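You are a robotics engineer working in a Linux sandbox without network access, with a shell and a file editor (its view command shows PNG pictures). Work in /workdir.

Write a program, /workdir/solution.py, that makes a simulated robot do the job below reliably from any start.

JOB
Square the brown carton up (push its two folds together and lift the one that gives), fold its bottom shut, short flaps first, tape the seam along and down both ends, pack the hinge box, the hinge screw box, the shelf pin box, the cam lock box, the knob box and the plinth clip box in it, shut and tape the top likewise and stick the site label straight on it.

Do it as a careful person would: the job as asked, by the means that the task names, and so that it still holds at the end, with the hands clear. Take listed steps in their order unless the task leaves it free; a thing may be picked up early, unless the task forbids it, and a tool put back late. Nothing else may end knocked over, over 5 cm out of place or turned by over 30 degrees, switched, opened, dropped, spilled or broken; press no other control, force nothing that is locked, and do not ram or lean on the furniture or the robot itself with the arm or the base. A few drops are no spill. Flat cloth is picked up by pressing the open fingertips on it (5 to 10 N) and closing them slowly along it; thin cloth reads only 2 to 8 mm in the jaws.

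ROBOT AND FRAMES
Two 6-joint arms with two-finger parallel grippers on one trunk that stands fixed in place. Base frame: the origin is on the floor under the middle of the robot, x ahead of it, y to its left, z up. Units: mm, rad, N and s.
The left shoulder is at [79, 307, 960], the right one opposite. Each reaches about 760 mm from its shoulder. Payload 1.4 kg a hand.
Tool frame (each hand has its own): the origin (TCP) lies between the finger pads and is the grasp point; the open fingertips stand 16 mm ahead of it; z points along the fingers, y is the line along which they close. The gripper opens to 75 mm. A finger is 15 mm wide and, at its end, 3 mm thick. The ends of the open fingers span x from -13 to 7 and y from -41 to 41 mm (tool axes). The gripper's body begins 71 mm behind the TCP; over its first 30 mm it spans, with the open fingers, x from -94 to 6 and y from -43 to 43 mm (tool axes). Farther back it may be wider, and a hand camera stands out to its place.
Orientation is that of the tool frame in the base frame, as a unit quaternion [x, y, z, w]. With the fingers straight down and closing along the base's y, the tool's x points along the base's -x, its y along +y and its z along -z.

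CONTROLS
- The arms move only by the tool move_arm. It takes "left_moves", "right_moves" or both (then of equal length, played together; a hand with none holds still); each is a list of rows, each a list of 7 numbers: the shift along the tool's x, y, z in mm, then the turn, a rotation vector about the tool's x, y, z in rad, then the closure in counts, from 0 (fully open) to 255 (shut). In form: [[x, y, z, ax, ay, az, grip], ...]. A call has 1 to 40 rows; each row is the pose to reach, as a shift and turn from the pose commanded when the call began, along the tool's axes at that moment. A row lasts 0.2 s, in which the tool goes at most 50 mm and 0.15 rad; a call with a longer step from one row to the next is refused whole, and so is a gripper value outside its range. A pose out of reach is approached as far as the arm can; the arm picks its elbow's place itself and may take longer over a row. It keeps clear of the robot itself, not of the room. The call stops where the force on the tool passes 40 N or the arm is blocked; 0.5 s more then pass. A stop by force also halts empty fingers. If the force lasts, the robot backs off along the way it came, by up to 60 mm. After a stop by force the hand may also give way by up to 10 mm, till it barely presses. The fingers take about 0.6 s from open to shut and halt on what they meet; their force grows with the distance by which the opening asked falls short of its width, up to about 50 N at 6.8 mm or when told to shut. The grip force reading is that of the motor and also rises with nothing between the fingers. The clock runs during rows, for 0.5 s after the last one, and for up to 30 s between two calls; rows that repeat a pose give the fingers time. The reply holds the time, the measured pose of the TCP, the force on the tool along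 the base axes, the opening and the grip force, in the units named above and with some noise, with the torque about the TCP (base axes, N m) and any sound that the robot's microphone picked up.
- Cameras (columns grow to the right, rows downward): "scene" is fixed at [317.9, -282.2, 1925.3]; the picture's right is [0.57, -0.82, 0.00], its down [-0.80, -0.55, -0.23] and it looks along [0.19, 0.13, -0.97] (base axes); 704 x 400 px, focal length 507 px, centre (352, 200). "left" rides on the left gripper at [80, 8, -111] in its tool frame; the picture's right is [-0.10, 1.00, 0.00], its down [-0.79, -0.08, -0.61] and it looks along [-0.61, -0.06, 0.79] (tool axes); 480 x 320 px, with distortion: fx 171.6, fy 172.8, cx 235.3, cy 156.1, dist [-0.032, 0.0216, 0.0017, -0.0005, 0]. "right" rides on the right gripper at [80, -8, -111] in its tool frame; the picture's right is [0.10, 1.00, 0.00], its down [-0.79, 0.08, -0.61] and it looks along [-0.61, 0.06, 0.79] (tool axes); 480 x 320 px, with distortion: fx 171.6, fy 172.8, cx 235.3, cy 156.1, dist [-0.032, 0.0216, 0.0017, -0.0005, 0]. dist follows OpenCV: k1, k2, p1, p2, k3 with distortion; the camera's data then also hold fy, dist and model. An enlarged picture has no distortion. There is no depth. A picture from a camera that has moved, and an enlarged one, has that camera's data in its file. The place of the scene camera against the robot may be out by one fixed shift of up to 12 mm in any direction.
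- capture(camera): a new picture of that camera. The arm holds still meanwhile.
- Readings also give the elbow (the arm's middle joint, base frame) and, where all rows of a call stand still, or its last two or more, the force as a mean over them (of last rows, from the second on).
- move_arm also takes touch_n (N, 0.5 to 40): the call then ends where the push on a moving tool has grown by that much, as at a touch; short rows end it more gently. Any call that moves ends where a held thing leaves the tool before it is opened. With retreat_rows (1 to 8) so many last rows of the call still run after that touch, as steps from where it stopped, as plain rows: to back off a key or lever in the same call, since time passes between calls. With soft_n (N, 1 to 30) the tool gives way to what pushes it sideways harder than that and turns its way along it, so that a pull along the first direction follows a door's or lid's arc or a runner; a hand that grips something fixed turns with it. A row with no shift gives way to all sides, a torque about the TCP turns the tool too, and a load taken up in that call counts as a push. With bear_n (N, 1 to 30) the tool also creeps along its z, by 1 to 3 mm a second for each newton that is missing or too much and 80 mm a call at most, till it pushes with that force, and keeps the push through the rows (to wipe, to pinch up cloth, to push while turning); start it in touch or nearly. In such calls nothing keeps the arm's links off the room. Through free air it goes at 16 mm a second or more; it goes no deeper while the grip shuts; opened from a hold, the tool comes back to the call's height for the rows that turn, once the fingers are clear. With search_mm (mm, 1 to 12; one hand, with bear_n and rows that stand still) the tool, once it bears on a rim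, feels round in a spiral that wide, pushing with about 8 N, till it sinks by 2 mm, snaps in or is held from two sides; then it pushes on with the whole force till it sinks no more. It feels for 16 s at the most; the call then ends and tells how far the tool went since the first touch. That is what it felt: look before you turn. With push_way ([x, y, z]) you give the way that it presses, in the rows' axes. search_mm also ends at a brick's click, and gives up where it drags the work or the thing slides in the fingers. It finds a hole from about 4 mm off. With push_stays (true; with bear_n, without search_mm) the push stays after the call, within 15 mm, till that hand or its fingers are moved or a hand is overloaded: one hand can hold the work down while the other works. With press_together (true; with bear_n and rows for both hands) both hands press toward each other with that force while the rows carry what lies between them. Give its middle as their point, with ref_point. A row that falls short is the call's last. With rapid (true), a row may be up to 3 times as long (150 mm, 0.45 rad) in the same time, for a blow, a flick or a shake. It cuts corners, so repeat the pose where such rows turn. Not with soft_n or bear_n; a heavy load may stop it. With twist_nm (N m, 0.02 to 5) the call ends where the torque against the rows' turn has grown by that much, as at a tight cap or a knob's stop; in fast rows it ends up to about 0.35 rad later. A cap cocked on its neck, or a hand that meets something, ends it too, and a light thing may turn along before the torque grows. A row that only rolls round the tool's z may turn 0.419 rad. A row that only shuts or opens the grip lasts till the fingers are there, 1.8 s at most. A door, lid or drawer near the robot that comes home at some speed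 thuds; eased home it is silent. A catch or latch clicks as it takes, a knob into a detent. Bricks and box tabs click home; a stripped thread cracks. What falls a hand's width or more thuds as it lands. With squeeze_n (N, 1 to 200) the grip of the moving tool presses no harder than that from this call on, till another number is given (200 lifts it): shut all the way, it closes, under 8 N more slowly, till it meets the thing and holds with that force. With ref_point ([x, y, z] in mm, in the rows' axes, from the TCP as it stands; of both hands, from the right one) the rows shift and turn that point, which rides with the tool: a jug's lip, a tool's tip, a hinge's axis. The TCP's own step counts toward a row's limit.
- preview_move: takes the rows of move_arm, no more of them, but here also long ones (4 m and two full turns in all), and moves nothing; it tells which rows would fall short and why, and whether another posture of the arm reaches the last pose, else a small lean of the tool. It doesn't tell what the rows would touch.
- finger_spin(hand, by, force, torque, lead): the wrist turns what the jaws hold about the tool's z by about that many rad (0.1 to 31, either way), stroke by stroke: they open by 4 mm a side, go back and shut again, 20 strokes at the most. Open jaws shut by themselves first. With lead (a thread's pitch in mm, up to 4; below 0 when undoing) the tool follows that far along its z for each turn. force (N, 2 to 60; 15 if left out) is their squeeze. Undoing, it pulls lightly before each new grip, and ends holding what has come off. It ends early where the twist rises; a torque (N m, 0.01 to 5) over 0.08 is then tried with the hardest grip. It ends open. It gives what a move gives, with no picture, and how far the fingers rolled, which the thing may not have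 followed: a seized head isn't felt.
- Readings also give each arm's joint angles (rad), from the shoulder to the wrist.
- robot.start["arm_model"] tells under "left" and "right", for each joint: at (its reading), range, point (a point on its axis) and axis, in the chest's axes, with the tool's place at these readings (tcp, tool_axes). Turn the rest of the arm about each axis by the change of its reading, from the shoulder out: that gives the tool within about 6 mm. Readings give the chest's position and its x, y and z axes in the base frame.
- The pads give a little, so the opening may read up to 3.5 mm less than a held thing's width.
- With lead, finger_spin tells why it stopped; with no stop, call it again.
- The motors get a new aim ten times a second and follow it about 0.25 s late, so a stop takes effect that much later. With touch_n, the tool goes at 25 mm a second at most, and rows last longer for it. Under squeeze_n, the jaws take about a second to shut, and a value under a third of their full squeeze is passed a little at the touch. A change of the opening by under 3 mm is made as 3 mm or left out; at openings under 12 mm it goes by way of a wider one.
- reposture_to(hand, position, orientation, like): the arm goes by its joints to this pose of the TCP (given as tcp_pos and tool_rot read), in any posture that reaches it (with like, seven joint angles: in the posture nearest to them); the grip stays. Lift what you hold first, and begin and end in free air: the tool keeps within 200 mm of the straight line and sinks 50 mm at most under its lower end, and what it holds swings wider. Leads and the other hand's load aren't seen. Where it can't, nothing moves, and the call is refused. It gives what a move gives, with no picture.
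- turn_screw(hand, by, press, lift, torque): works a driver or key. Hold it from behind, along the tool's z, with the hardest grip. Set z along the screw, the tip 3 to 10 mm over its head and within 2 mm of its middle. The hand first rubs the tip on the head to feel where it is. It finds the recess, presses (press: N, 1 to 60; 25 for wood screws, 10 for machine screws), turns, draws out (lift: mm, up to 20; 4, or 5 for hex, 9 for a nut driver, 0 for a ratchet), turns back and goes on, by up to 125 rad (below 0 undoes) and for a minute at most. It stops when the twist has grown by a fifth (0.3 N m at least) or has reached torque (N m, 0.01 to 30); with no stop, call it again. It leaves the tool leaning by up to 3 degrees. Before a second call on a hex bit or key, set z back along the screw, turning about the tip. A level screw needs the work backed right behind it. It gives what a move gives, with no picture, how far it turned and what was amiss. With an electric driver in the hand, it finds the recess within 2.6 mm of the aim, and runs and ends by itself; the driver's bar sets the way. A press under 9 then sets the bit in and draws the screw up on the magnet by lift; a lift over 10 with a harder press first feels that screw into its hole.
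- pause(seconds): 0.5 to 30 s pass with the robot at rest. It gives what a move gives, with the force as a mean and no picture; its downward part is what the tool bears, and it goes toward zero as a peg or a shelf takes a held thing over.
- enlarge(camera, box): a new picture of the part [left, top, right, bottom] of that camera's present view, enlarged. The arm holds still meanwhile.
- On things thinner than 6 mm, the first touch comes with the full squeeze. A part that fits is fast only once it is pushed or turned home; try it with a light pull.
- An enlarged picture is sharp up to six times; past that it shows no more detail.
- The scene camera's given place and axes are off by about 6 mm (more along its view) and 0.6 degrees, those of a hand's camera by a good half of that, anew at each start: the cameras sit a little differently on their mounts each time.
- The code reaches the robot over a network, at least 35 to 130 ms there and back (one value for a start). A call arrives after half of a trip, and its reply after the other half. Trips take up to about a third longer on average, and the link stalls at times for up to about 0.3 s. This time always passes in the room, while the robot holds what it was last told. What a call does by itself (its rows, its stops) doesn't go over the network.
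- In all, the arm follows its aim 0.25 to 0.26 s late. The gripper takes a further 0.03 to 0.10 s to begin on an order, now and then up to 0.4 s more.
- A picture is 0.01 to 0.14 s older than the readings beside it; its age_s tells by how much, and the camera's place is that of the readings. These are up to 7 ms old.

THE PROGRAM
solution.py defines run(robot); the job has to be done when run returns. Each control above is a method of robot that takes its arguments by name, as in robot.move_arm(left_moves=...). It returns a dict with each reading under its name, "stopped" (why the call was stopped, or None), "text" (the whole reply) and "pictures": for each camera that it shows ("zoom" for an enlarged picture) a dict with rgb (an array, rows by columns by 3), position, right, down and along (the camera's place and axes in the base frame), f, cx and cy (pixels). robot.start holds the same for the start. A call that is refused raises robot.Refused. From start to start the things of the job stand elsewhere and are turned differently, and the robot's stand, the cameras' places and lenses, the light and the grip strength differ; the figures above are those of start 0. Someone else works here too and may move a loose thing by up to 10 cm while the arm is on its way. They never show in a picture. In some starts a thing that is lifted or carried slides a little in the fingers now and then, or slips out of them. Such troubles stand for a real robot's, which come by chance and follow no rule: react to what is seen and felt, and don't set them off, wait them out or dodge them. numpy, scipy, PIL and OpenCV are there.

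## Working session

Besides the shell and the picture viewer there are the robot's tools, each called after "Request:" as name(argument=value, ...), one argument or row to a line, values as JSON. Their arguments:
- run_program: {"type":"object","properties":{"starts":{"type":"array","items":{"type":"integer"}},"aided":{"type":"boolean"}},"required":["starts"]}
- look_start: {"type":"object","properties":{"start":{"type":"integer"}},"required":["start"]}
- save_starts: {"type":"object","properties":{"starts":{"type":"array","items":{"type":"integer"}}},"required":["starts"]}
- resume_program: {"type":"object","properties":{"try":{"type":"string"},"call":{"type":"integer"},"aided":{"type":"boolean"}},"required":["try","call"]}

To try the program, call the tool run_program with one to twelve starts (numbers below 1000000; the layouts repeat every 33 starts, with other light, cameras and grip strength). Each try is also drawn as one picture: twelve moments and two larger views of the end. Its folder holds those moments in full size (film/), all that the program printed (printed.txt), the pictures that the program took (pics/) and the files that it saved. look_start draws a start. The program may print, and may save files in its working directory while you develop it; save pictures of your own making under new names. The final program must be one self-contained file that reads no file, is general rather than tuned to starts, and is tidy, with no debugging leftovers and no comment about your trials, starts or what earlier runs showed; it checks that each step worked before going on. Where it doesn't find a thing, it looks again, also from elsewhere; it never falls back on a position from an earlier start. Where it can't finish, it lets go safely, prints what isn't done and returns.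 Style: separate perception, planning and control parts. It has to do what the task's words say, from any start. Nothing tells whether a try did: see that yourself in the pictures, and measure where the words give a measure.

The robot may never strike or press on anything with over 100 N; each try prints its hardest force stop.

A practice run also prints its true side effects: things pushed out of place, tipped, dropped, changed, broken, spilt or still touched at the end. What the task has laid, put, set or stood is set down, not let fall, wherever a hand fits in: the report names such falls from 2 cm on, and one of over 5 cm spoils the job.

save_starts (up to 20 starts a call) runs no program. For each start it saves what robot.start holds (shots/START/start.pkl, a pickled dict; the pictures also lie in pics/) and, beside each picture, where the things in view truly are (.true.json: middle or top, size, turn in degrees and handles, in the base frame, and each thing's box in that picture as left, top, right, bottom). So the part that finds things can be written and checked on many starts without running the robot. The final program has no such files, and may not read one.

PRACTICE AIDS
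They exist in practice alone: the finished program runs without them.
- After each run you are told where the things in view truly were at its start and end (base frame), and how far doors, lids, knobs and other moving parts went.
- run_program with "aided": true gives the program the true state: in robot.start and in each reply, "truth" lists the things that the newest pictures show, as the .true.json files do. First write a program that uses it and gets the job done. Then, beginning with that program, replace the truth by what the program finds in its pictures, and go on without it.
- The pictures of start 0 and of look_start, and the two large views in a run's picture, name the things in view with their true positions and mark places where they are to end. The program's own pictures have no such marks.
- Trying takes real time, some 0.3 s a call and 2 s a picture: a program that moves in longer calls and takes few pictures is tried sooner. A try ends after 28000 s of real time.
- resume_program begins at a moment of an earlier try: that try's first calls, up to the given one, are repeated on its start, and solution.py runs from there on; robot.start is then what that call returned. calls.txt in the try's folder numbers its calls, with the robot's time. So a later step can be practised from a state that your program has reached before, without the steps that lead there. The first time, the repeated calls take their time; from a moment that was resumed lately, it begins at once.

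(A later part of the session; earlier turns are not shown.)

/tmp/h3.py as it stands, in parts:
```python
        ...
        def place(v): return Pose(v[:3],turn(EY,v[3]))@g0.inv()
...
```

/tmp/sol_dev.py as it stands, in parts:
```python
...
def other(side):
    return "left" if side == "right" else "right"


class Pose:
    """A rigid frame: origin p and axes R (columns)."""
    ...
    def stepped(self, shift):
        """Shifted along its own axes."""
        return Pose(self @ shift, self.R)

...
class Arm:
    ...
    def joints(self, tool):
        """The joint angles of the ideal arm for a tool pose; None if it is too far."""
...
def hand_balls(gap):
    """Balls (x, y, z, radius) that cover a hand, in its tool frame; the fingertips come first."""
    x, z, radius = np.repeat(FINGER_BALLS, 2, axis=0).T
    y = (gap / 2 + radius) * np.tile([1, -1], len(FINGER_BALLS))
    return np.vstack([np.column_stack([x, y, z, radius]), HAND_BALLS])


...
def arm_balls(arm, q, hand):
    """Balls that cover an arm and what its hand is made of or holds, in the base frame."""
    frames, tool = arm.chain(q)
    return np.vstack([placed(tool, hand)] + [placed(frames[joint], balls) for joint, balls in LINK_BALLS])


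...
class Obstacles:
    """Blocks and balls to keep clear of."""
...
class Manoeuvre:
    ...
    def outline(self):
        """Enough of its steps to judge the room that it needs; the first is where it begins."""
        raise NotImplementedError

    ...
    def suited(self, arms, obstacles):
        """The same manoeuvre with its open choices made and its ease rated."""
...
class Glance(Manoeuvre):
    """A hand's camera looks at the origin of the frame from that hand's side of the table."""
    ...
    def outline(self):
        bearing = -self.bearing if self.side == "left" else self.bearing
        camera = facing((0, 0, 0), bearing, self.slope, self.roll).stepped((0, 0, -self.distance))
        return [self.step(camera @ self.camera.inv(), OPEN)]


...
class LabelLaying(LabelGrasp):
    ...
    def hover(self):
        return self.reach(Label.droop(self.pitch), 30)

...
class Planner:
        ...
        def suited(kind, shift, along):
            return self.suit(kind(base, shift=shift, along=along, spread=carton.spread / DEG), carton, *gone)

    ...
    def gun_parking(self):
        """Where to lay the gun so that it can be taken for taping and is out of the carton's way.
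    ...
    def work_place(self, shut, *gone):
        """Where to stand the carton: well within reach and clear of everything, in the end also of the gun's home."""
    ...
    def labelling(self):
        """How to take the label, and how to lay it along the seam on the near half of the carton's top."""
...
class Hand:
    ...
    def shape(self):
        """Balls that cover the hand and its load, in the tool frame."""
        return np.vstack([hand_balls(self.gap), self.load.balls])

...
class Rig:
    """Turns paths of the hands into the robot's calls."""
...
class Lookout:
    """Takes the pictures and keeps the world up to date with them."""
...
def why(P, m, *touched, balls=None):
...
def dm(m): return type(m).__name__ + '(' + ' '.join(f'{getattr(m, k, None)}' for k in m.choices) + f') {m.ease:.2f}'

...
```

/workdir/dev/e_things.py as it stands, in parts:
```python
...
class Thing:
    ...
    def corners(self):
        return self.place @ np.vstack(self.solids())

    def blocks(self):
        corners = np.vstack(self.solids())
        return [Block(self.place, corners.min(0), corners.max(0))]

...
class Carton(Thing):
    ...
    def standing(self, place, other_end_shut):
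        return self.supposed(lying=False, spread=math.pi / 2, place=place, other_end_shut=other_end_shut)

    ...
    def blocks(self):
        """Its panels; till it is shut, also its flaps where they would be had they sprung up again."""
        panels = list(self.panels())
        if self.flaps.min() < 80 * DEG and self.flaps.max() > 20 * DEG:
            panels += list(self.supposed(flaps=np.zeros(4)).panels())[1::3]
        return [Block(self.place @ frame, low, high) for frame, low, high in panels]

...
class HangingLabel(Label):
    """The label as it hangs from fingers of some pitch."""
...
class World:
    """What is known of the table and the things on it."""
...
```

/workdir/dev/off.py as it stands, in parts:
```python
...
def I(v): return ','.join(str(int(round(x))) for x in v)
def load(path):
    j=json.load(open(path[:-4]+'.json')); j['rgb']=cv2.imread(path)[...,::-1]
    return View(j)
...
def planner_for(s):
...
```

Request:
run_program(
  starts=[32,58,61,80,64,55,56,57],
)

```text
start 32: the program ran to its end; ended at 1076 s after 618 calls; force stops 0; side effects: none; picture: runs/107_start32/film.png
truly, at the start (base frame, mm): brown carton middle [356.0, -118.0, 742.0], turned -97.0 degrees; hinge box middle [337.0, 229.0, 758.0], turned 131.0 degrees; brown carton inside top [312.0, -113.0, 828.0], turned -97.0 degrees; hinge screw box middle [284.0, 63.0, 756.0], turned 54.0 degrees; shelf pin box middle [356.0, 335.0, 754.0], turned -176.0 degrees; cam lock box middle [454.0, 270.0, 757.0], turned 77.0 degrees; knob box middle [441.0, 162.0, 759.0], turned -76.0 degrees; plinth clip box middle [415.0, 64.0, 757.0], turned -105.0 degrees; site label middle [543.0, 121.0, 815.0], turned -82.0 degrees; brown carton left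 bottom flap middle [271.0, -73.0, 749.0], turned to 0.0 degrees (shut 90.0, open 0.0); brown carton left wall middle [360.0, -83.0, 749.0], turned to 2.0 degrees (shut 90.0, open 0.0); brown carton front bottom flap middle [263.0, -107.0, 742.0], turned to 0.0 degrees (shut 90.0, open 0.0); brown carton back wall middle [336.0, -287.0, 752.0], turned to 178.0 degrees (shut 90.0, open 0.0); brown carton left top flap middle [450.0, -94.0, 749.0], turned to 0.0 degrees (shut 90.0, open 0.0); brown carton back bottom flap middle [242.0, -276.0, 752.0], turned to 0.0 degrees (shut 90.0, open 0.0); brown carton front top flap middle [449.0, -130.0, 742.0], turned to 0.0 degrees (shut 90.0, open 0.0)
truly, at the end (base frame, mm): brown carton middle [582.0, -239.0, 792.0], turned -66.0 degrees; hinge box middle [502.0, -350.0, 765.0], turned 23.0 degrees; brown carton inside top [503.0, -275.0, 748.0], turned -66.0 degrees; hinge screw box middle [565.0, -329.0, 763.0], turned -156.0 degrees; shelf pin box middle [475.0, -283.0, 757.0], turned 24.0 degrees; cam lock box middle [526.0, -262.0, 762.0], turned 26.0 degrees; knob box middle [478.0, -290.0, 797.0], turned -157.0 degrees; plinth clip box middle [530.0, -276.0, 797.0], turned 27.0 degrees; site label middle [465.0, -296.0, 845.0], turned -156.0 degrees
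truly, parts that move: brown carton left bottom flap turns from 90 (shut) to 0 (open) degrees: 0 at the start, 0 to 163.5 on the way, 89.7 at the end; brown carton left wall turns from 90 (shut) to 0 (open) degrees: 2 at the start, 2 to 135 on the way, 90.5 at the end; brown carton front bottom flap turns from 90 (shut) to 0 (open) degrees: 0 at the start, -1.5 to 90.4 on the way, 90 at the end; brown carton back wall turns from 90 (shut) to 0 (open) degrees: 178 at the start, 45 to 178 on the way, 89.5 at the end; brown carton left top flap turns from 90 (shut) to 0 (open) degrees: 0 at the start, -1.4 to 152.2 on the way, 89.9 at the end; brown carton back bottom flap turns from 90 (shut) to 0 (open) degrees: 0 at the start, -4.2 to 90.4 on the way, 90 at the end; brown carton front top flap turns from 90 (shut) to 0 (open) degrees: 0 at the start, -1.8 to 90.3 on the way, 90.2 at the end; brown carton back top flap turns from 90 (shut) to 0 (open) degrees: 0 at the start, -1 to 90.3 on the way, 90.2 at the end
Trying again, since the hinge screw box is not where it was.
The carton is packed, taped and labelled.

start 58: the program ran to its end; ended at 1031 s after 620 calls; force stops 0; side effects: none; picture: runs/107_start58/film.png
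truly, at the start (base frame, mm): brown carton middle [494.0, -270.0, 742.0], turned -64.0 degrees; hinge box middle [511.0, 164.0, 758.0], turned -2.0 degrees; brown carton inside top [454.0, -289.0, 828.0], turned -64.0 degrees; hinge screw box middle [430.0, 43.0, 756.0], turned -86.0 degrees; shelf pin box middle [421.0, -82.0, 754.0], turned -172.0 degrees; cam lock box middle [696.0, 132.0, 757.0], turned -70.0 degrees; knob box middle [533.0, 63.0, 759.0], turned -69.0 degrees; plinth clip box middle [562.0, -29.0, 757.0], turned -83.0 degrees; site label middle [677.0, -7.0, 815.0], turned -117.0 degrees; brown carton left bottom flap middle [398.0, -278.0, 749.0], turned to 0.0 degrees (shut 90.0, open 0.0); brown carton front bottom flap middle [410.0, -311.0, 742.0], turned to 0.0 degrees (shut 90.0, open 0.0); brown carton left wall middle [479.0, -238.0, 749.0], turned to 2.0 degrees (shut 90.0, open 0.0); brown carton left top flap middle [560.0, -199.0, 749.0], turned to 0.0 degrees (shut 90.0, open 0.0); brown carton back bottom flap middle [485.0, -464.0, 752.0], turned to 0.0 degrees (shut 90.0, open 0.0); brown carton front top flap middle [579.0, -229.0, 742.0], turned to 0.0 degrees (shut 90.0, open 0.0); brown carton back wall middle [569.0, -422.0, 752.0], turned to 178.0 degrees (shut 90.0, open 0.0)
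truly, at the end (base frame, mm): brown carton middle [548.0, -268.0, 792.0], turned -65.0 degrees; hinge box middle [469.0, -378.0, 765.0], turned -155.0 degrees; hinge screw box middle [534.0, -361.0, 763.0], turned -156.0 degrees; shelf pin box middle [438.0, -313.0, 759.0], turned -151.0 degrees; knob box middle [445.0, -319.0, 799.0], turned -156.0 degrees; plinth clip box middle [498.0, -306.0, 797.0], turned -151.0 degrees; site label middle [435.0, -319.0, 845.0], turned -155.0 degrees
truly, parts that move: brown carton left bottom flap turns from 90 (shut) to 0 (open) degrees: 0 at the start, 0 to 162.4 on the way, 89.7 at the end; brown carton front bottom flap turns from 90 (shut) to 0 (open) degrees: 0 at the start, -1.5 to 90.3 on the way, 90 at the end; brown carton left wall turns from 90 (shut) to 0 (open) degrees: 2 at the start, 2 to 135 on the way, 90 at the end; brown carton left top flap turns from 90 (shut) to 0 (open) degrees: 0 at the start, -1.5 to 157.1 on the way, 89.9 at the end; brown carton back bottom flap turns from 90 (shut) to 0 (open) degrees: 0 at the start, -3 to 90.3 on the way, 90 at the end; brown carton front top flap turns from 90 (shut) to 0 (open) degrees: 0 at the start, -1.8 to 90.3 on the way, 90.2 at the end; brown carton back wall turns from 90 (shut) to 0 (open) degrees: 178 at the start, 45 to 178 on the way, 90 at the end; brown carton back top flap turns from 90 (shut) to 0 (open) degrees: 0 at the start, -1.1 to 90.3 on the way, 90.2 at the end
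Trying again, since the fingers did not close on the shelf pin box as they should.
The carton is packed, taped and labelled.

start 61: the program ran to its end; ended at 1064 s after 617 calls; force stops 1, the hardest at 40 N; side effects: none; picture: runs/107_start61/film.png
truly, at the start (base frame, mm): hinge box middle [290.0, 158.0, 758.0], turned -22.0 degrees; brown carton inside top [350.0, -220.0, 828.0], turned -90.0 degrees; hinge screw box middle [227.0, 48.0, 756.0], turned -4.0 degrees; shelf pin box middle [282.0, -38.0, 754.0], turned -89.0 degrees; cam lock box middle [382.0, 217.0, 757.0], turned 86.0 degrees; knob box middle [392.0, 41.0, 759.0], turned -92.0 degrees; plinth clip box middle [371.0, -59.0, 757.0], turned 106.0 degrees; site label middle [515.0, 25.0, 815.0], turned -90.0 degrees; brown carton left bottom flap middle [305.0, -185.0, 749.0], turned to 0.0 degrees (shut 90.0, open 0.0); brown carton front bottom flap middle [301.0, -220.0, 742.0], turned to 0.0 degrees (shut 90.0, open 0.0); brown carton left wall middle [395.0, -185.0, 749.0], turned to 2.0 degrees (shut 90.0, open 0.0); brown carton back bottom flap middle [301.0, -390.0, 752.0], turned to 0.0 degrees (shut 90.0, open 0.0); brown carton back wall middle [395.0, -390.0, 752.0], turned to 178.0 degrees (shut 90.0, open 0.0); brown carton left top flap middle [485.0, -185.0, 749.0], turned to 0.0 degrees (shut 90.0, open 0.0); brown carton front top flap middle [489.0, -220.0, 742.0], turned to 0.0 degrees (shut 90.0, open 0.0); brown carton right bottom flap middle [305.0, -425.0, 745.0], turned to -0.0 degrees (shut 90.0, open 0.0)
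truly, at the end (base frame, mm): hinge box middle [487.0, -410.0, 765.0], turned -156.0 degrees; brown carton inside top [486.0, -336.0, 748.0], turned -66.0 degrees; hinge screw box middle [518.0, -338.0, 800.0], turned -155.0 degrees; shelf pin box middle [552.0, -399.0, 761.0], turned -155.0 degrees; cam lock box middle [454.0, -340.0, 763.0], turned 25.0 degrees; knob box middle [515.0, -326.0, 764.0], turned -155.0 degrees; plinth clip box middle [464.0, -357.0, 799.0], turned 24.0 degrees; site label middle [442.0, -366.0, 845.0], turned -152.0 degrees
truly, parts that move: brown carton left bottom flap turns from 90 (shut) to 0 (open) degrees: 0 at the start, 0 to 158.8 on the way, 89.7 at the end; brown carton front bottom flap turns from 90 (shut) to 0 (open) degrees: 0 at the start, -1.9 to 90.3 on the way, 90 at the end; brown carton left wall turns from 90 (shut) to 0 (open) degrees: 2 at the start, 2 to 135 on the way, 89.9 at the end; brown carton back bottom flap turns from 90 (shut) to 0 (open) degrees: 0 at the start, -4.6 to 90.3 on the way, 90 at the end; brown carton back wall turns from 90 (shut) to 0 (open) degrees: 178 at the start, 45 to 178 on the way, 90.1 at the end; brown carton left top flap turns from 90 (shut) to 0 (open) degrees: 0 at the start, -1.2 to 159.4 on the way, 89.9 at the end; brown carton front top flap turns from 90 (shut) to 0 (open) degrees: 0 at the start, -2.1 to 90.3 on the way, 90.2 at the end; brown carton right bottom flap turns from 90 (shut) to 0 (open) degrees: -0 at the start, -0 to 168.2 on the way, 89.7 at the end
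Trying again, since stopped in row 5 (right hand): the force on the tool passed its limit at 40 N (the readings are from after the stop); the commanded pose is now the measured one.
Not done well: the label is 4 degrees askew or reaches over an edge.
The carton is packed, taped and labelled.

start 80: the program ran to its end; ended at 966 s after 591 calls; force stops 0; side effects: none; picture: runs/107_start80/film.png
truly, at the start (base frame, mm): brown carton middle [543.0, -229.0, 742.0], turned -100.0 degrees; hinge box middle [550.0, 87.0, 758.0], turned 39.0 degrees; brown carton inside top [499.0, -221.0, 828.0], turned -100.0 degrees; hinge screw box middle [407.0, -43.0, 756.0], turned -27.0 degrees; shelf pin box middle [427.0, 45.0, 754.0], turned -85.0 degrees; cam lock box middle [732.0, 103.0, 757.0], turned -158.0 degrees; knob box middle [546.0, -20.0, 759.0], turned 63.0 degrees; plinth clip box middle [458.0, 199.0, 757.0], turned -160.0 degrees; site label middle [691.0, -26.0, 815.0], turned -105.0 degrees; brown carton front bottom flap middle [451.0, -212.0, 742.0], turned to 0.0 degrees (shut 90.0, open 0.0); brown carton left bottom flap middle [461.0, -178.0, 749.0], turned to 0.0 degrees (shut 90.0, open 0.0); brown carton back bottom flap middle [420.0, -379.0, 752.0], turned to 0.0 degrees (shut 90.0, open 0.0); brown carton left wall middle [550.0, -195.0, 749.0], turned to 2.0 degrees (shut 90.0, open 0.0); brown carton back wall middle [512.0, -396.0, 752.0], turned to 178.0 degrees (shut 90.0, open 0.0); brown carton left top flap middle [638.0, -211.0, 749.0], turned to 0.0 degrees (shut 90.0, open 0.0); brown carton front top flap middle [636.0, -246.0, 742.0], turned to 0.0 degrees (shut 90.0, open 0.0)
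truly, at the end (base frame, mm): brown carton middle [564.0, -302.0, 792.0], turned -67.0 degrees; hinge box middle [482.0, -412.0, 765.0], turned 22.0 degrees; hinge screw box middle [547.0, -394.0, 763.0], turned -157.0 degrees; shelf pin box middle [458.0, -343.0, 757.0], turned -157.0 degrees; knob box middle [508.0, -325.0, 764.0], turned 24.0 degrees; plinth clip box middle [458.0, -351.0, 795.0], turned -158.0 degrees; site label middle [448.0, -353.0, 845.0], turned -157.0 degrees
truly, parts that move: brown carton front bottom flap turns from 90 (shut) to 0 (open) degrees: 0 at the start, -2.2 to 90.3 on the way, 90 at the end; brown carton left bottom flap turns from 90 (shut) to 0 (open) degrees: 0 at the start, 0 to 162.6 on the way, 89.7 at the end; brown carton back bottom flap turns from 90 (shut) to 0 (open) degrees: 0 at the start, -4.2 to 90.3 on the way, 90 at the end; brown carton left wall turns from 90 (shut) to 0 (open) degrees: 2 at the start, 2 to 135 on the way, 89.6 at the end; brown carton back wall turns from 90 (shut) to 0 (open) degrees: 178 at the start, 45 to 178 on the way, 90.4 at the end; brown carton left top flap turns from 90 (shut) to 0 (open) degrees: 0 at the start, -3.7 to 164.3 on the way, 90 at the end; brown carton front top flap turns from 90 (shut) to 0 (open) degrees: 0 at the start, -2 to 90.3 on the way, 90.2 at the end; brown carton back top flap turns from 90 (shut) to 0 (open) degrees: 0 at the start, -0.7 to 90.3 on the way, 90.2 at the end
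Trying again, since stopped in row 6 (left hand): the held thing left the tool; the commanded pose is now the measured one.
The carton is packed, taped and labelled.

start 64: the program ran to its end; ended at 971 s after 584 calls; force stops 0; side effects: none; picture: runs/107_start64/film.png
truly, at the start (base frame, mm): brown carton middle [495.0, -244.0, 742.0], turned -95.0 degrees; hinge box middle [494.0, 154.0, 758.0], turned -151.0 degrees; brown carton inside top [450.0, -240.0, 828.0], turned -95.0 degrees; hinge screw box middle [497.0, 56.0, 756.0], turned -88.0 degrees; shelf pin box middle [403.0, -65.0, 754.0], turned -91.0 degrees; cam lock box middle [659.0, 136.0, 757.0], turned 16.0 degrees; knob box middle [403.0, 187.0, 759.0], turned -171.0 degrees; plinth clip box middle [553.0, -60.0, 757.0], turned 39.0 degrees; site label middle [721.0, -49.0, 815.0], turned -81.0 degrees; brown carton left bottom flap middle [408.0, -201.0, 749.0], turned to 0.0 degrees (shut 90.0, open 0.0); brown carton front bottom flap middle [401.0, -236.0, 742.0], turned to 0.0 degrees (shut 90.0, open 0.0); brown carton left wall middle [498.0, -209.0, 749.0], turned to 2.0 degrees (shut 90.0, open 0.0); brown carton back bottom flap middle [386.0, -405.0, 752.0], turned to 0.0 degrees (shut 90.0, open 0.0); brown carton back wall middle [479.0, -413.0, 752.0], turned to 178.0 degrees (shut 90.0, open 0.0); brown carton left top flap middle [587.0, -217.0, 749.0], turned to 0.0 degrees (shut 90.0, open 0.0); brown carton front top flap middle [588.0, -253.0, 742.0], turned to 0.0 degrees (shut 90.0, open 0.0)
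truly, at the end (base frame, mm): brown carton middle [566.0, -266.0, 792.0], turned -66.0 degrees; hinge box middle [547.0, -354.0, 765.0], turned -158.0 degrees; hinge screw box middle [488.0, -377.0, 763.0], turned -158.0 degrees; shelf pin box middle [459.0, -310.0, 757.0], turned -156.0 degrees; knob box middle [460.0, -318.0, 795.0], turned -157.0 degrees; plinth clip box middle [514.0, -302.0, 799.0], turned 25.0 degrees; site label middle [448.0, -319.0, 845.0], turned -156.0 degrees
truly, parts that move: brown carton left bottom flap turns from 90 (shut) to 0 (open) degrees: 0 at the start, 0 to 163.3 on the way, 89.7 at the end; brown carton front bottom flap turns from 90 (shut) to 0 (open) degrees: 0 at the start, -1.1 to 90.3 on the way, 90 at the end; brown carton left wall turns from 90 (shut) to 0 (open) degrees: 2 at the start, 2 to 135 on the way, 89.4 at the end; brown carton back bottom flap turns from 90 (shut) to 0 (open) degrees: 0 at the start, -2.7 to 90.3 on the way, 90 at the end; brown carton back wall turns from 90 (shut) to 0 (open) degrees: 178 at the start, 45 to 178 on the way, 90.6 at the end; brown carton left top flap turns from 90 (shut) to 0 (open) degrees: 0 at the start, -8.2 to 162.2 on the way, 89.9 at the end; brown carton front top flap turns from 90 (shut) to 0 (open) degrees: 0 at the start, -1.6 to 90.3 on the way, 90.2 at the end; brown carton back top flap turns from 90 (shut) to 0 (open) degrees: 0 at the start, -0.6 to 90.3 on the way, 90.2 at the end
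The carton is packed, taped and labelled.

start 55: the program ran to its end; ended at 961 s after 581 calls; force stops 0; side effects: none; picture: runs/107_start55/film.png
truly, at the start (base frame, mm): hinge box middle [341.0, 190.0, 758.0], turned -101.0 degrees; brown carton inside top [400.0, -220.0, 828.0], turned -90.0 degrees; hinge screw box middle [332.0, 41.0, 756.0], turned -92.0 degrees; shelf pin box middle [332.0, -38.0, 754.0], turned -89.0 degrees; cam lock box middle [442.0, 120.0, 757.0], turned -88.0 degrees; knob box middle [447.0, 22.0, 759.0], turned -115.0 degrees; plinth clip box middle [476.0, 203.0, 757.0], turned -145.0 degrees; site label middle [565.0, 25.0, 815.0], turned -90.0 degrees; brown carton left bottom flap middle [355.0, -185.0, 749.0], turned to 0.0 degrees (shut 90.0, open 0.0); brown carton front bottom flap middle [351.0, -220.0, 742.0], turned to 0.0 degrees (shut 90.0, open 0.0); brown carton left wall middle [445.0, -185.0, 749.0], turned to 2.0 degrees (shut 90.0, open 0.0); brown carton back bottom flap middle [351.0, -390.0, 752.0], turned to 0.0 degrees (shut 90.0, open 0.0); brown carton back wall middle [445.0, -390.0, 752.0], turned to 178.0 degrees (shut 90.0, open 0.0); brown carton left top flap middle [535.0, -185.0, 749.0], turned to 0.0 degrees (shut 90.0, open 0.0); brown carton front top flap middle [539.0, -220.0, 742.0], turned to 0.0 degrees (shut 90.0, open 0.0); brown carton back top flap middle [539.0, -390.0, 752.0], turned to 0.0 degrees (shut 90.0, open 0.0)
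truly, at the end (base frame, mm): brown carton middle [571.0, -308.0, 792.0], turned -67.0 degrees; hinge box middle [490.0, -415.0, 765.0], turned -158.0 degrees; brown carton inside top [491.0, -342.0, 748.0], turned -67.0 degrees; hinge screw box middle [553.0, -398.0, 763.0], turned -157.0 degrees; shelf pin box middle [460.0, -347.0, 759.0], turned -156.0 degrees; cam lock box middle [518.0, -329.0, 764.0], turned -154.0 degrees; knob box middle [467.0, -355.0, 799.0], turned 21.0 degrees; plinth clip box middle [522.0, -345.0, 798.0], turned -155.0 degrees; site label middle [457.0, -362.0, 845.0], turned -157.0 degrees
truly, parts that move: brown carton left bottom flap turns from 90 (shut) to 0 (open) degrees: 0 at the start, 0 to 155.4 on the way, 89.7 at the end; brown carton front bottom flap turns from 90 (shut) to 0 (open) degrees: 0 at the start, -2 to 90.3 on the way, 90 at the end; brown carton left wall turns from 90 (shut) to 0 (open) degrees: 2 at the start, 2 to 135 on the way, 90.5 at the end; brown carton back bottom flap turns from 90 (shut) to 0 (open) degrees: 0 at the start, -4.1 to 90.3 on the way, 90 at the end; brown carton back wall turns from 90 (shut) to 0 (open) degrees: 178 at the start, 45 to 178 on the way, 89.5 at the end; brown carton left top flap turns from 90 (shut) to 0 (open) degrees: 0 at the start, -1.5 to 155.6 on the way, 89.9 at the end; brown carton front top flap turns from 90 (shut) to 0 (open) degrees: 0 at the start, -2.2 to 90.3 on the way, 90.2 at the end; brown carton back top flap turns from 90 (shut) to 0 (open) degrees: 0 at the start, -0.8 to 90.3 on the way, 90.2 at the end
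The carton is packed, taped and labelled.

start 56: the program ran to its end; ended at 986 s after 612 calls; force stops 0; side effects: none; picture: runs/107_start56/film.png
truly, at the start (base frame, mm): brown carton middle [545.0, -170.0, 742.0], turned -90.0 degrees; hinge box middle [432.0, 170.0, 758.0], turned -88.0 degrees; brown carton inside top [500.0, -170.0, 828.0], turned -90.0 degrees; hinge screw box middle [432.0, 91.0, 756.0], turned -92.0 degrees; shelf pin box middle [502.0, 250.0, 754.0], turned -74.0 degrees; cam lock box middle [542.0, 170.0, 757.0], turned -88.0 degrees; knob box middle [577.0, 16.0, 759.0], turned -168.0 degrees; plinth clip box middle [374.0, 7.0, 757.0], turned 178.0 degrees; site label middle [665.0, 75.0, 815.0], turned -90.0 degrees; brown carton left bottom flap middle [455.0, -135.0, 749.0], turned to 0.0 degrees (shut 90.0, open 0.0); brown carton front bottom flap middle [451.0, -170.0, 742.0], turned to 0.0 degrees (shut 90.0, open 0.0); brown carton left wall middle [545.0, -135.0, 749.0], turned to 2.0 degrees (shut 90.0, open 0.0); brown carton back bottom flap middle [451.0, -340.0, 752.0], turned to 0.0 degrees (shut 90.0, open 0.0); brown carton back wall middle [545.0, -340.0, 752.0], turned to 178.0 degrees (shut 90.0, open 0.0); brown carton left top flap middle [635.0, -135.0, 749.0], turned to 0.0 degrees (shut 90.0, open 0.0); brown carton front top flap middle [639.0, -170.0, 742.0], turned to 0.0 degrees (shut 90.0, open 0.0)
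truly, at the end (base frame, mm): brown carton middle [558.0, -266.0, 792.0], turned -67.0 degrees; hinge box middle [476.0, -373.0, 765.0], turned -158.0 degrees; hinge screw box middle [541.0, -356.0, 763.0], turned -157.0 degrees; shelf pin box middle [451.0, -305.0, 759.0], turned 23.0 degrees; cam lock box middle [505.0, -284.0, 762.0], turned -157.0 degrees; knob box middle [454.0, -315.0, 799.0], turned 22.0 degrees; plinth clip box middle [510.0, -303.0, 797.0], turned 24.0 degrees; site label middle [442.0, -317.0, 845.0], turned -157.0 degrees
truly, parts that move: brown carton left bottom flap turns from 90 (shut) to 0 (open) degrees: 0 at the start, 0 to 158.8 on the way, 89.7 at the end; brown carton front bottom flap turns from 90 (shut) to 0 (open) degrees: 0 at the start, -2.4 to 90.4 on the way, 90 at the end; brown carton left wall turns from 90 (shut) to 0 (open) degrees: 2 at the start, 2 to 135 on the way, 89.6 at the end; brown carton back bottom flap turns from 90 (shut) to 0 (open) degrees: 0 at the start, -3.6 to 90.4 on the way, 90 at the end; brown carton back wall turns from 90 (shut) to 0 (open) degrees: 178 at the start, 45 to 178 on the way, 90.4 at the end; brown carton left top flap turns from 90 (shut) to 0 (open) degrees: 0 at the start, -1.5 to 162.3 on the way, 89.9 at the end; brown carton front top flap turns from 90 (shut) to 0 (open) degrees: 0 at the start, -2.7 to 90.3 on the way, 90.2 at the end; brown carton right bottom flap turns from 90 (shut) to 0 (open) degrees: -0 at the start, -0 to 110.5 on the way, 89.7 at the end
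Trying again, since the cam lock box is not where it was.
The carton is packed, taped and labelled.

start 57: the program ran to its end; ended at 960 s after 571 calls; force stops 0; side effects: none; picture: runs/107_start57/film.png
truly, at the start (base frame, mm): hinge box middle [296.0, 201.0, 758.0], turned -3.0 degrees; brown carton inside top [415.0, -102.0, 828.0], turned -112.0 degrees; hinge screw box middle [258.0, 329.0, 756.0], turned 64.0 degrees; shelf pin box middle [297.0, 63.0, 754.0], turned -98.0 degrees; cam lock box middle [496.0, 270.0, 757.0], turned 22.0 degrees; knob box middle [465.0, 128.0, 759.0], turned 158.0 degrees; plinth clip box middle [387.0, 295.0, 757.0], turned 118.0 degrees; site label middle [567.0, 130.0, 815.0], turned -108.0 degrees; brown carton left bottom flap middle [386.0, -52.0, 749.0], turned to 0.0 degrees (shut 90.0, open 0.0); brown carton front bottom flap middle [369.0, -83.0, 742.0], turned to 0.0 degrees (shut 90.0, open 0.0); brown carton left wall middle [469.0, -87.0, 749.0], turned to 2.0 degrees (shut 90.0, open 0.0); brown carton back bottom flap middle [305.0, -241.0, 752.0], turned to 0.0 degrees (shut 90.0, open 0.0); brown carton right bottom flap middle [295.0, -275.0, 745.0], turned to -0.0 degrees (shut 90.0, open 0.0); brown carton back wall middle [391.0, -276.0, 752.0], turned to 178.0 degrees (shut 90.0, open 0.0); brown carton left top flap middle [552.0, -121.0, 749.0], turned to 0.0 degrees (shut 90.0, open 0.0); brown carton front top flap middle [543.0, -155.0, 742.0], turned to 0.0 degrees (shut 90.0, open 0.0)
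truly, at the end (base frame, mm): hinge box middle [451.0, -408.0, 765.0], turned -160.0 degrees; hinge screw box middle [515.0, -394.0, 763.0], turned 22.0 degrees; shelf pin box middle [429.0, -338.0, 757.0], turned -161.0 degrees; cam lock box middle [485.0, -321.0, 762.0], turned 21.0 degrees; knob box middle [430.0, -346.0, 797.0], turned -161.0 degrees; plinth clip box middle [488.0, -336.0, 797.0], turned 21.0 degrees; site label middle [424.0, -353.0, 845.0], turned -159.0 degrees; brown carton back wall middle [375.0, -361.0, 792.0], turned to 89.7 degrees (shut 90.0, open 0.0); brown carton back top flap middle [415.0, -346.0, 843.0], turned to 90.2 degrees (shut 90.0, open 0.0)
truly, parts that move: brown carton left bottom flap turns from 90 (shut) to 0 (open) degrees: 0 at the start, 0 to 158 on the way, 89.7 at the end; brown carton front bottom flap turns from 90 (shut) to 0 (open) degrees: 0 at the start, -3.8 to 90.3 on the way, 90 at the end; brown carton left wall turns from 90 (shut) to 0 (open) degrees: 2 at the start, 2 to 135 on the way, 90.3 at the end; brown carton back bottom flap turns from 90 (shut) to 0 (open) degrees: 0 at the start, -2.4 to 90.3 on the way, 90 at the end; brown carton right bottom flap turns from 90 (shut) to 0 (open) degrees: -0 at the start, -0 to 165.9 on the way, 89.7 at the end; brown carton back wall turns from 90 (shut) to 0 (open) degrees: 178 at the start, 45 to 178 on the way, 89.7 at the end; brown carton left top flap turns from 90 (shut) to 0 (open) degrees: 0 at the start, -1.5 to 152.6 on the way, 89.9 at the end; brown carton front top flap turns from 90 (shut) to 0 (open) degrees: 0 at the start, -1.8 to 90.3 on the way, 90.2 at the end
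The carton is packed, taped and labelled.
```

View /workdir/runs/107_start61/film.png

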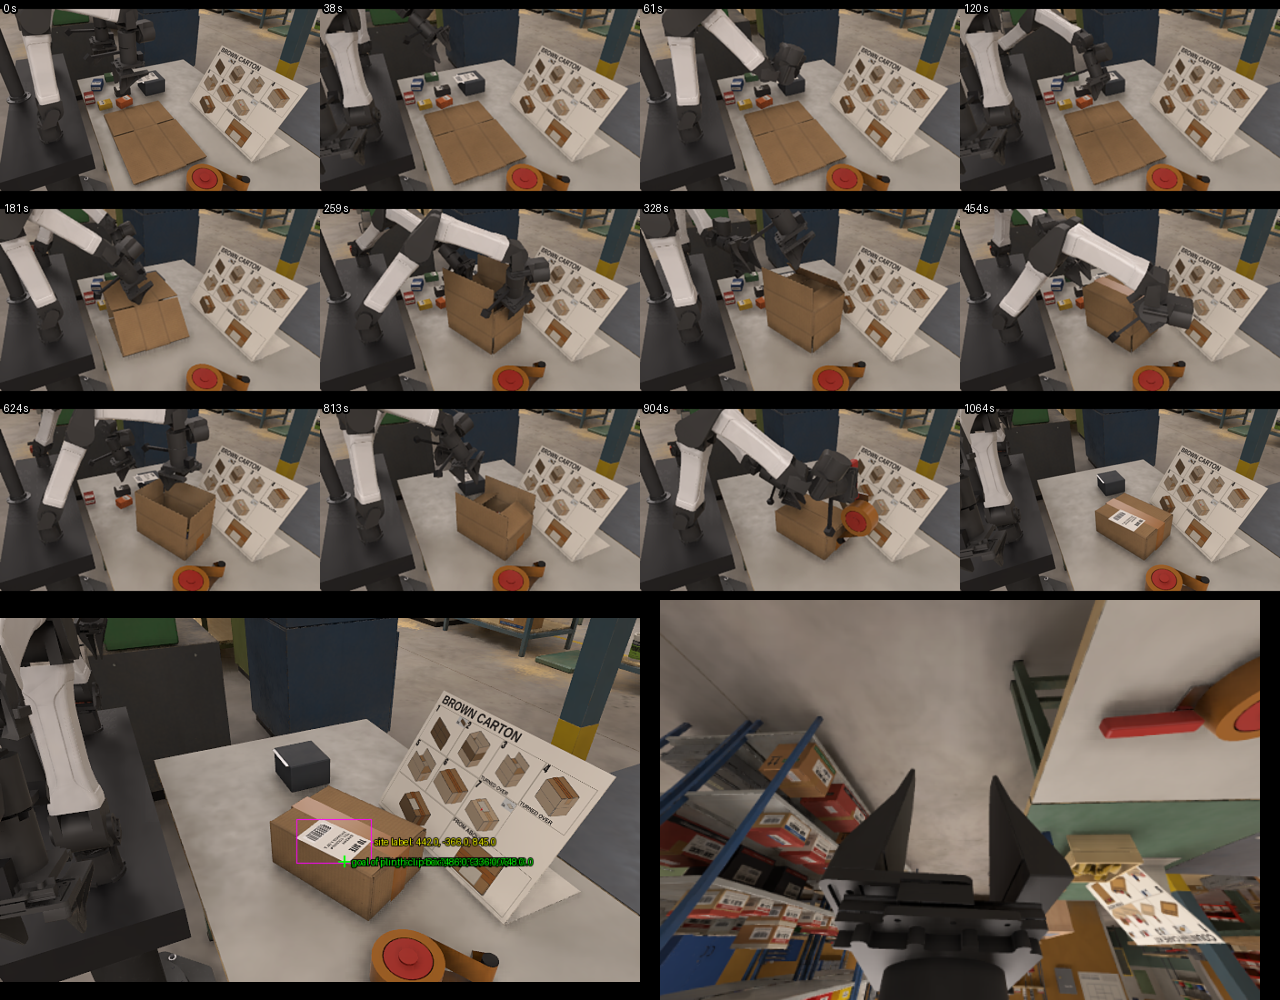

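```bash
cd /workdir; ls runs/107_start61/film; ls runs/107_start61/pics | grep png | wc -l; ls runs/107_start61/pics | grep png | sort -n | tail -32 | tr '\n' ' '; tail -75 runs/107_start61/calls.txt | tr '\n' ';'; grep -n -i "stop" runs/107_start61/calls.txt runs/107_start80/calls.txt; cat montage.py
```

```text
00_0s.png
01_38s.png
02_61s.png
03_120s.png
04_181s.png
05_259s.png
06_328s.png
07_454s.png
08_624s.png
09_813s.png
10_904s.png
11_1064s.png
228
566_zoom.png 567_zoom.png 572_zoom.png 573_zoom.png 576_zoom.png 581_zoom.png 582_zoom.png 583_zoom.png 592_zoom.png 608_zoom.png 623_zoom.png 626_zoom.png 627_zoom.png 632_zoom.png 633_zoom.png 634_zoom.png 635_zoom.png 638_zoom.png 639_zoom.png 643_zoom.png 644_zoom.png 645_zoom.png 652_zoom.png 653_zoom.png 654_zoom.png 655_zoom.png 656_zoom.png 657_zoom.png 659_zoom.png 660_zoom.png 667_zoom.png 668_zoom.png 543 915.0 s move_arm;544 915.9 s move_arm;545 917.1 s move_arm;546 918.6 s move_arm;547 920.0 s move_arm;548 927.7 s move_arm;549 928.6 s move_arm;550 929.8 s move_arm;551 931.5 s move_arm;552 933.1 s move_arm;553 934.6 s move_arm;554 935.8 s move_arm;555 936.9 s move_arm;556 939.7 s move_arm;557 939.8 s enlarge;558 941.0 s move_arm;559 942.3 s move_arm;560 943.1 s move_arm;561 944.2 s move_arm;562 945.3 s move_arm;563 946.3 s move_arm;564 948.1 s move_arm;565 954.4 s move_arm;566 957.3 s move_arm;567 961.2 s move_arm;568 964.3 s move_arm;569 966.5 s move_arm;570 968.4 s move_arm;571 968.5 s enlarge;572 973.1 s move_arm;573 974.7 s move_arm;574 974.9 s enlarge;575 975.0 s enlarge;576 976.3 s move_arm;577 978.4 s move_arm;578 980.6 s move_arm;579 983.8 s move_arm;580 984.0 s enlarge;581 984.1 s enlarge;582 984.5 s enlarge;583 984.7 s enlarge;584 988.1 s move_arm;585 991.6 s move_arm;586 991.7 s enlarge;587 991.9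 s enlarge;588 996.3 s move_arm;589 999.3 s move_arm;590 1002.4 s move_arm;591 1002.5 s enlarge;592 1002.7 s enlarge;593 1002.8 s enlarge;594 1012.0 s move_arm;595 1020.7 s move_arm;596 1029.3 s move_arm;597 1037.4 s move_arm;598 1041.3 s move_arm;599 1041.4 s enlarge;600 1041.6 s enlarge;601 1041.7 s enlarge;602 1042.2 s enlarge;603 1042.3 s enlarge;604 1042.5 s enlarge;605 1044.4 s move_arm;606 1044.6 s enlarge;607 1044.7 s enlarge;608 1046.3 s move_arm;609 1048.3 s move_arm;610 1049.6 s move_arm;611 1051.2 s move_arm;612 1052.7 s move_arm;613 1054.3 s move_arm;614 1054.5 s enlarge;615 1054.6 s enlarge;616 1059.8 s move_arm;617 1063.5 s move_arm;import sys,cv2,numpy as np
def mont(files,cols,out,scale=1.0,labels=True):
    ims=[cv2.imread(f) for f in files]
    ims=[cv2.resize(i,None,fx=scale,fy=scale,interpolation=cv2.INTER_AREA if scale<1 else cv2.INTER_CUBIC) for i in ims]
    h=max(i.shape[0] for i in ims); w=max(i.shape[1] for i in ims)
    rows=(len(ims)+cols-1)//cols
    M=np.zeros((rows*h,cols*w,3),np.uint8)
    for k,i in enumerate(ims):
        i=i.copy()
        if labels: cv2.putText(i,files[k][-28:],(3,12),cv2.FONT_HERSHEY_SIMPLEX,0.4,(0,255,255),1)
        M[k//cols*h:k//cols*h+i.shape[0],k%cols*w:k%cols*w+i.shape[1]]=i
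    cv2.imwrite(out,M)
if __name__=='__main__':
    mont(sys.argv[4:],int(sys.argv[2]),sys.argv[1],float(sys.argv[3]))
```

```bash
cd /workdir; p=runs/107_start61/pics; python3 montage.py /tmp/m.jpg 3 0.55 $p/{627,633,634,635,638,639,643,656,657}_zoom.png; grep -n "class Label(" -A75 dev/e_things.py; sed -n '/^class LabelGrasp/,$p' dev/g_moves.py
```

```text
349:class Label(Thing):
350-    """The site label on its feeder; x runs along it, away from its free end."""
351-
352-    HEIGHT = 75.0
353-    FEEDER = (-34, -61, 0), (86, 61, 75)
354-    PINCH, FREE_LENGTH = vec(-39, 0, 75), 94.0
355-    width, enough = 0.5, 0.5
356-
357-    def __init__(self):
358-        super().__init__("site label", [cuboid((-57, -38, self.HEIGHT), (57, 38, self.HEIGHT + 0.3))])
359-
360-    def evidence(self, view):
361-        """White paper, with its print filled in."""
362-        red, blue, light = view.tone
363-        paper = ramp(light, -0.45, 0.15) * ramp(np.hypot(red, blue), 0.25, 0.15)
364-        size = 2 * round(3.0 / view.mm_per_pixel(view.at_height(view.size / 2, 800))) + 1
365-        return cv2.morphologyEx(paper.astype(np.float32), cv2.MORPH_CLOSE, np.ones((min(size, 21),) * 2, np.uint8))
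366-
367-    def blocks(self):
368-        return [Block(self.place, (-57, -38, 70), (0, 38, 76))]
369-
370-    @staticmethod
371-    def droop(pitch):
372-        """The slope (degrees) at which it hangs from fingers of this pitch."""
373-        return pitch + 14 * math.cos(pitch * DEG)
374-
375-    def load(self, place):
376-        """The label as the load of a hand in whose tool frame it has this place."""
377-        centres = [self.PINCH + (x, y, -x / 2) for x in (20, 60) for y in (-20, 20)]
378-        return Load(placed(place, balls_at(centres, 28)), 0.01)
379-
380-
381-class HangingLabel(Label):
382-    """The label as it hangs from fingers of some pitch."""
383-
384-    enough, vaguest = 0.35, 5.0
385-
386-    def __init__(self, place, pitch):
387-        super().__init__()
388-        slope = Pose(self.PINCH, turn(EY, self.droop(pitch) * DEG))
389-        self.place, self.shape = place, [slope @ cuboid((-17, -38, 0), (self.FREE_LENGTH, 38, 0.3))]
390-
391-    def sights(self, views):
392-        """It hangs in a curve, which misleads least in the hand's camera that faces it."""
393-        return super().sights([view for view in views if view.camera in SIDES] or views)
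394-
395-
396-class Card(Thing):
397-    """The leaning instruction card, known by its brown drawings; x points to its back."""
398-
399-    LEAN = Pose((0, 0, 0), turn(EY, 27 * DEG))
400-    DRAWINGS = ((148, 226), (49, 234), (-52, 237), (-151, 239),
401-                (148, 142), (49, 145), (-52, 135), (100, 53), (-102, 49))
402-    grid = 4.0
403-
404-    def __init__(self):
405-        disc = Pose.aimed((0, 0, 0), EX, EY) @ ring(28)
406-        super().__init__("instruction card", [self.LEAN @ (disc + (0, y, z)) for y, z in self.DRAWINGS])
407-
408-    def evidence(self, view):
409-        red, blue, _ = view.tone
410-        return (ramp(red, 0.02, 0.06) * ramp(blue, -0.03, -0.09)).astype(np.float32)
411-
412-    def blocks(self):
413-        return [Block(self.place @ self.LEAN, (-5, -215, 0), (60, 215, 302))]
414-
415-
416-def table_colour(views, height):
417-    """The colour of the table: the commonest light grey where the work lies."""
418-    colours = []
419-    for view in views:
420-        pixels = view.project(plane_grid(Pose((500, -170, height)), (130, 420), 6))
421-        colours.append(sample(view.rgb, pixels)[sample(view.hidden, pixels, 1.0) < 0.1].astype(float))
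422-    colours = np.vstack(colours)
423-    return np.median(colours[(np.ptp(colours, axis=1) < 0.27 * colours.max(1)) & (colours.max(1) > 60)], 0)
424-
class LabelGrasp(Grasp):
    """By the faces of the label's free end, which the fingers bend up by the pitch."""

    choices = dict(pitch=(15, 25, 35, 5, 45))
    opening, rise, squeeze = 26.0, 100.0, 25.0

    def pinching(self, shift):
        level = facing((0, 0, 0), self.twist, 0, self.roll, part=TIP_CORNER)
        return tilted(Label.PINCH + shift, EY, self.pitch) @ level

    def grasp(self):
        return self.pinching((0, 0, 0))

    def at(self, up, opening, back=0.0):
        return self.step(self.pinching((-back, 0, up + self.pitch / 4 * (opening == SHUT))), opening)

    def outline(self):
        return [self.at(0, self.opening, 35), self.at(0, self.opening, 8), self.at(self.rise, SHUT)]


class LabelLaying(LabelGrasp):
    """Sets the far end of the hanging label on its place, which is the frame, and lowers the rest."""

    choices = dict(pitch=(25, 35, 45))

    def reach(self, slope, up=0.0):
        """Where the fingers are, from their place on the flat label, when the label rises to them at this slope."""
        length = Label.FREE_LENGTH - np.interp(slope, (10, 30), (3, 0))
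        return vec(Label.FREE_LENGTH - length * cos(slope), 0, length * sin(slope) + up)

    def hover(self):
        return self.reach(Label.droop(self.pitch), 30)

    def lowering(self):
        slopes = np.linspace(Label.droop(self.pitch), 10, 5)
        return [self.step(self.pinching(self.reach(slope)), SHUT) for slope in slopes]

    def leaving(self):
        rows = (0, 0), (32, 0), (45, 30)
        return [self.step(self.pinching(self.reach(10, up) - EX * back), 12) for back, up in rows]

    def outline(self):
        return [self.step(self.pinching(self.hover()), SHUT), *self.leaving()]


class Dab(Manoeuvre):
    """The right fingertips press the label on, from its middle outward; the frame lies on the label."""

    choices = dict(pitch=(80, 70, 60), roll=(90, -90))

    def at(self, across, along, up, force=0.0):
        return self.step(facing((across, along, up + 2), 0, self.pitch, self.roll, part=TIP), SHUT, -EZ * force)

    def dabs(self):
        spots = [(across, sign * along) for along in (7, 21, 35, 49) for sign in (1, -1) for across in (20, -20)]
        rows = (12, 0), (0, 7), (0, 7), (0, 7), (12, 0), (12, 0)
        return [self.at(*spot, up, force) for spot in spots for up, force in rows]

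    def outline(self):
        return [self.at(0, 0, 45), *(self.at(across, along, 0, 7) for across in (20, -20) for along in (49, -49))]
```

View /tmp/m.jpg

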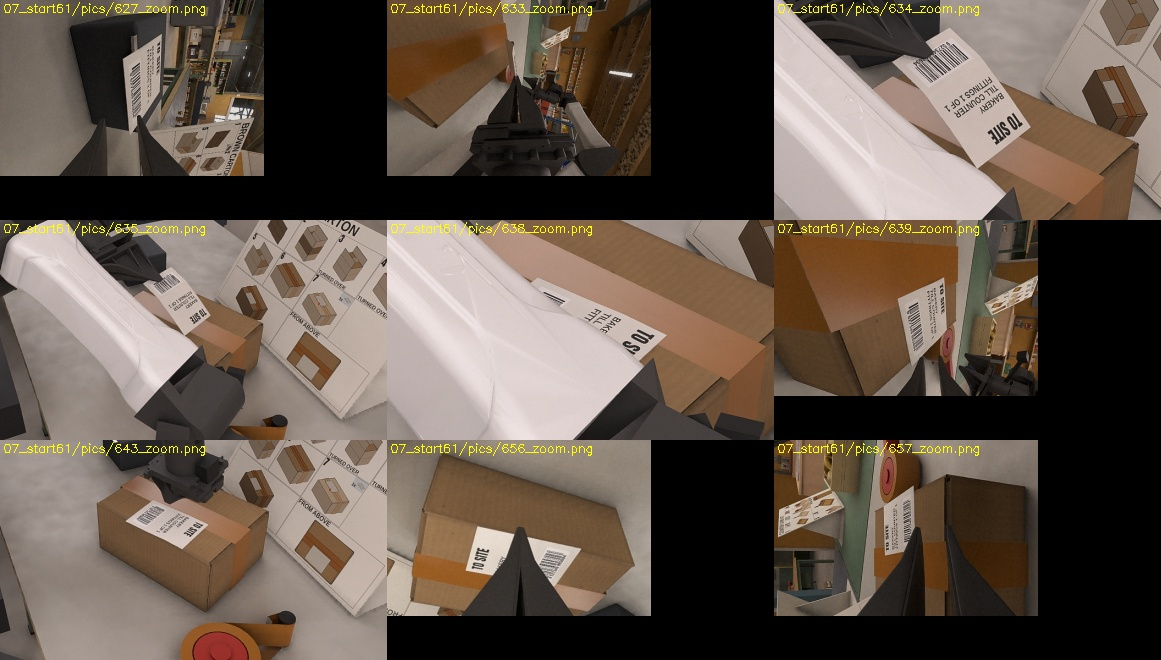

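```bash
cd /workdir; python3 - <<'E'
import cv2,glob,numpy as np
a=cv2.imread('runs/107_start61/film/11_1064s.png'); print(a.shape)
h,w=a.shape[:2]; c=a[int(h*.18):int(h*.85),int(w*.55):]; cv2.imwrite('/tmp/m.jpg',cv2.resize(c,None,fx=3,fy=3,interpolation=cv2.INTER_CUBIC))
E
ls *.png *.jpg /tmp/*card* 2>/dev/null | head; cd dev; cat > q6.py <<'E'
exec(open('/workdir/dev/off.py').read())
st0=pickle.load(open('/workdir/shots/3/start.pkl','rb'))
class R: start=st0
rig=Rig(R); seat=Lookout(rig,World()).seats
for s in range(30):
    P=planner_for(s); w=P.world
    g=P.gun_parking()
    w.gun.taken_from=w.gun.place; w.gun.place=g or w.gun.place
    w.carton=w.carton.standing(P.work_place(True),True); w.carton.flaps=np.full(4,math.pi/2)
    for b in w.boxes: b.loose=False
    gr,la=P.labelling()
    h=HangingLabel(la.frame.stepped(la.hover()),la.pitch); side=other(la.side); arm=P.arms[la.side]
    taken=arm_balls(arm,arm.joints(la.outline()[0].pose),hand_balls(0))+(0,0,0,35)
    gl=Glance(Pose(h.corners().mean(0)),side=side,camera=seat[side],distance=250,slope=42,bearing=90).suited(P.arms,Obstacles(w.blocks(),taken))
    print(s,I(w.carton.place.p[:2]),la.side,la.twist,dm(la),dm(gl),why(P,gl,balls=taken) if gl.ease<.6 else '')
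E
OMP_NUM_THREADS=1 python3 q6.py
```

```text
(400, 640, 3)
/tmp/card.jpg
0 485,-300 left 0 LabelLaying(25) 1.00 Glance(250 42 90 90) -1.18 step0 aim
1 500,-270 left 0 LabelLaying(25) 1.00 Glance(250 42 90 90) -1.23 step0 aim
2 485,-300 left 0 LabelLaying(25) 1.00 Glance(250 42 90 90) -1.18 step0 aim
3 485,-300 right -45 LabelLaying(35) 0.97 Glance(250 42 90 180) 1.00 
4 485,-300 left 0 LabelLaying(25) 1.00 Glance(250 42 90 90) -1.18 step0 aim
5 485,-300 left 0 LabelLaying(25) 1.00 Glance(250 42 90 90) -1.18 step0 aim
6 485,-300 left -30 LabelLaying(25) 1.00 Glance(250 42 90 90) -1.18 step0 aim
7 470,-285 left 0 LabelLaying(25) 1.00 Glance(250 42 90 90) 0.11 step0 joints -12,28,67,87,10,-97
8 485,-300 left 0 LabelLaying(25) 1.00 Glance(250 42 90 90) -1.18 step0 aim
9 470,-315 left 0 LabelLaying(25) 1.00 Glance(250 42 90 90) -1.08 step0 aim
10 470,-315 left 0 LabelLaying(25) 1.00 Glance(250 42 90 90) -1.08 step0 aim
11 485,-300 left 0 LabelLaying(25) 1.00 Glance(250 42 90 90) -1.18 step0 aim
12 485,-300 right -45 LabelLaying(35) 0.97 Glance(250 42 90 180) 1.00 
13 485,-300 left 0 LabelLaying(25) 1.00 Glance(250 42 90 90) -1.18 step0 aim
14 485,-300 left 0 LabelLaying(25) 1.00 Glance(250 42 90 90) -1.18 step0 aim
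15 500,-285 left 0 LabelLaying(25) 1.00 Glance(250 42 90 90) -1.32 step0 aim
16 485,-300 left 0 LabelLaying(25) 1.00 Glance(250 42 90 90) -1.18 step0 aim
17 470,-315 left 0 LabelLaying(25) 1.00 Glance(250 42 90 90) -1.08 step0 aim
18 455,-330 left 0 LabelLaying(25) 1.00 Glance(250 42 90 90) -1.01 step0 aim
19 485,-300 left 0 LabelLaying(25) 1.00 Glance(250 42 90 90) -1.18 step0 aim
20 485,-300 left 0 LabelLaying(25) 1.00 Glance(250 42 90 90) -1.18 step0 aim
21 485,-300 left 0 LabelLaying(25) 1.00 Glance(250 42 90 90) -1.18 step0 aim
22 485,-300 left 0 LabelLaying(25) 1.00 Glance(250 42 90 90) -1.18 step0 aim
23 485,-300 left 0 LabelLaying(25) 1.00 Glance(250 42 90 90) -1.18 step0 aim
24 440,-330 left 0 LabelLaying(25) 1.00 Glance(250 42 90 90) 0.15 step0 joints -20,24,73,86,10,-104
25 485,-300 left 0 LabelLaying(25) 1.00 Glance(250 42 90 90) -1.18 step0 aim
26 455,-285 left 0 LabelLaying(25) 1.00 Glance(250 42 90 90) 0.25 step0 joints -13,24,73,85,10,-97
27 485,-300 left 0 LabelLaying(25) 1.00 Glance(250 42 90 90) -1.18 step0 aim
28 485,-300 left 0 LabelLaying(25) 1.00 Glance(250 42 90 90) -1.18 step0 aim
29 485,-315 left 0 LabelLaying(25) 1.00 Glance(250 42 90 90) -1.27 step0 aim
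```

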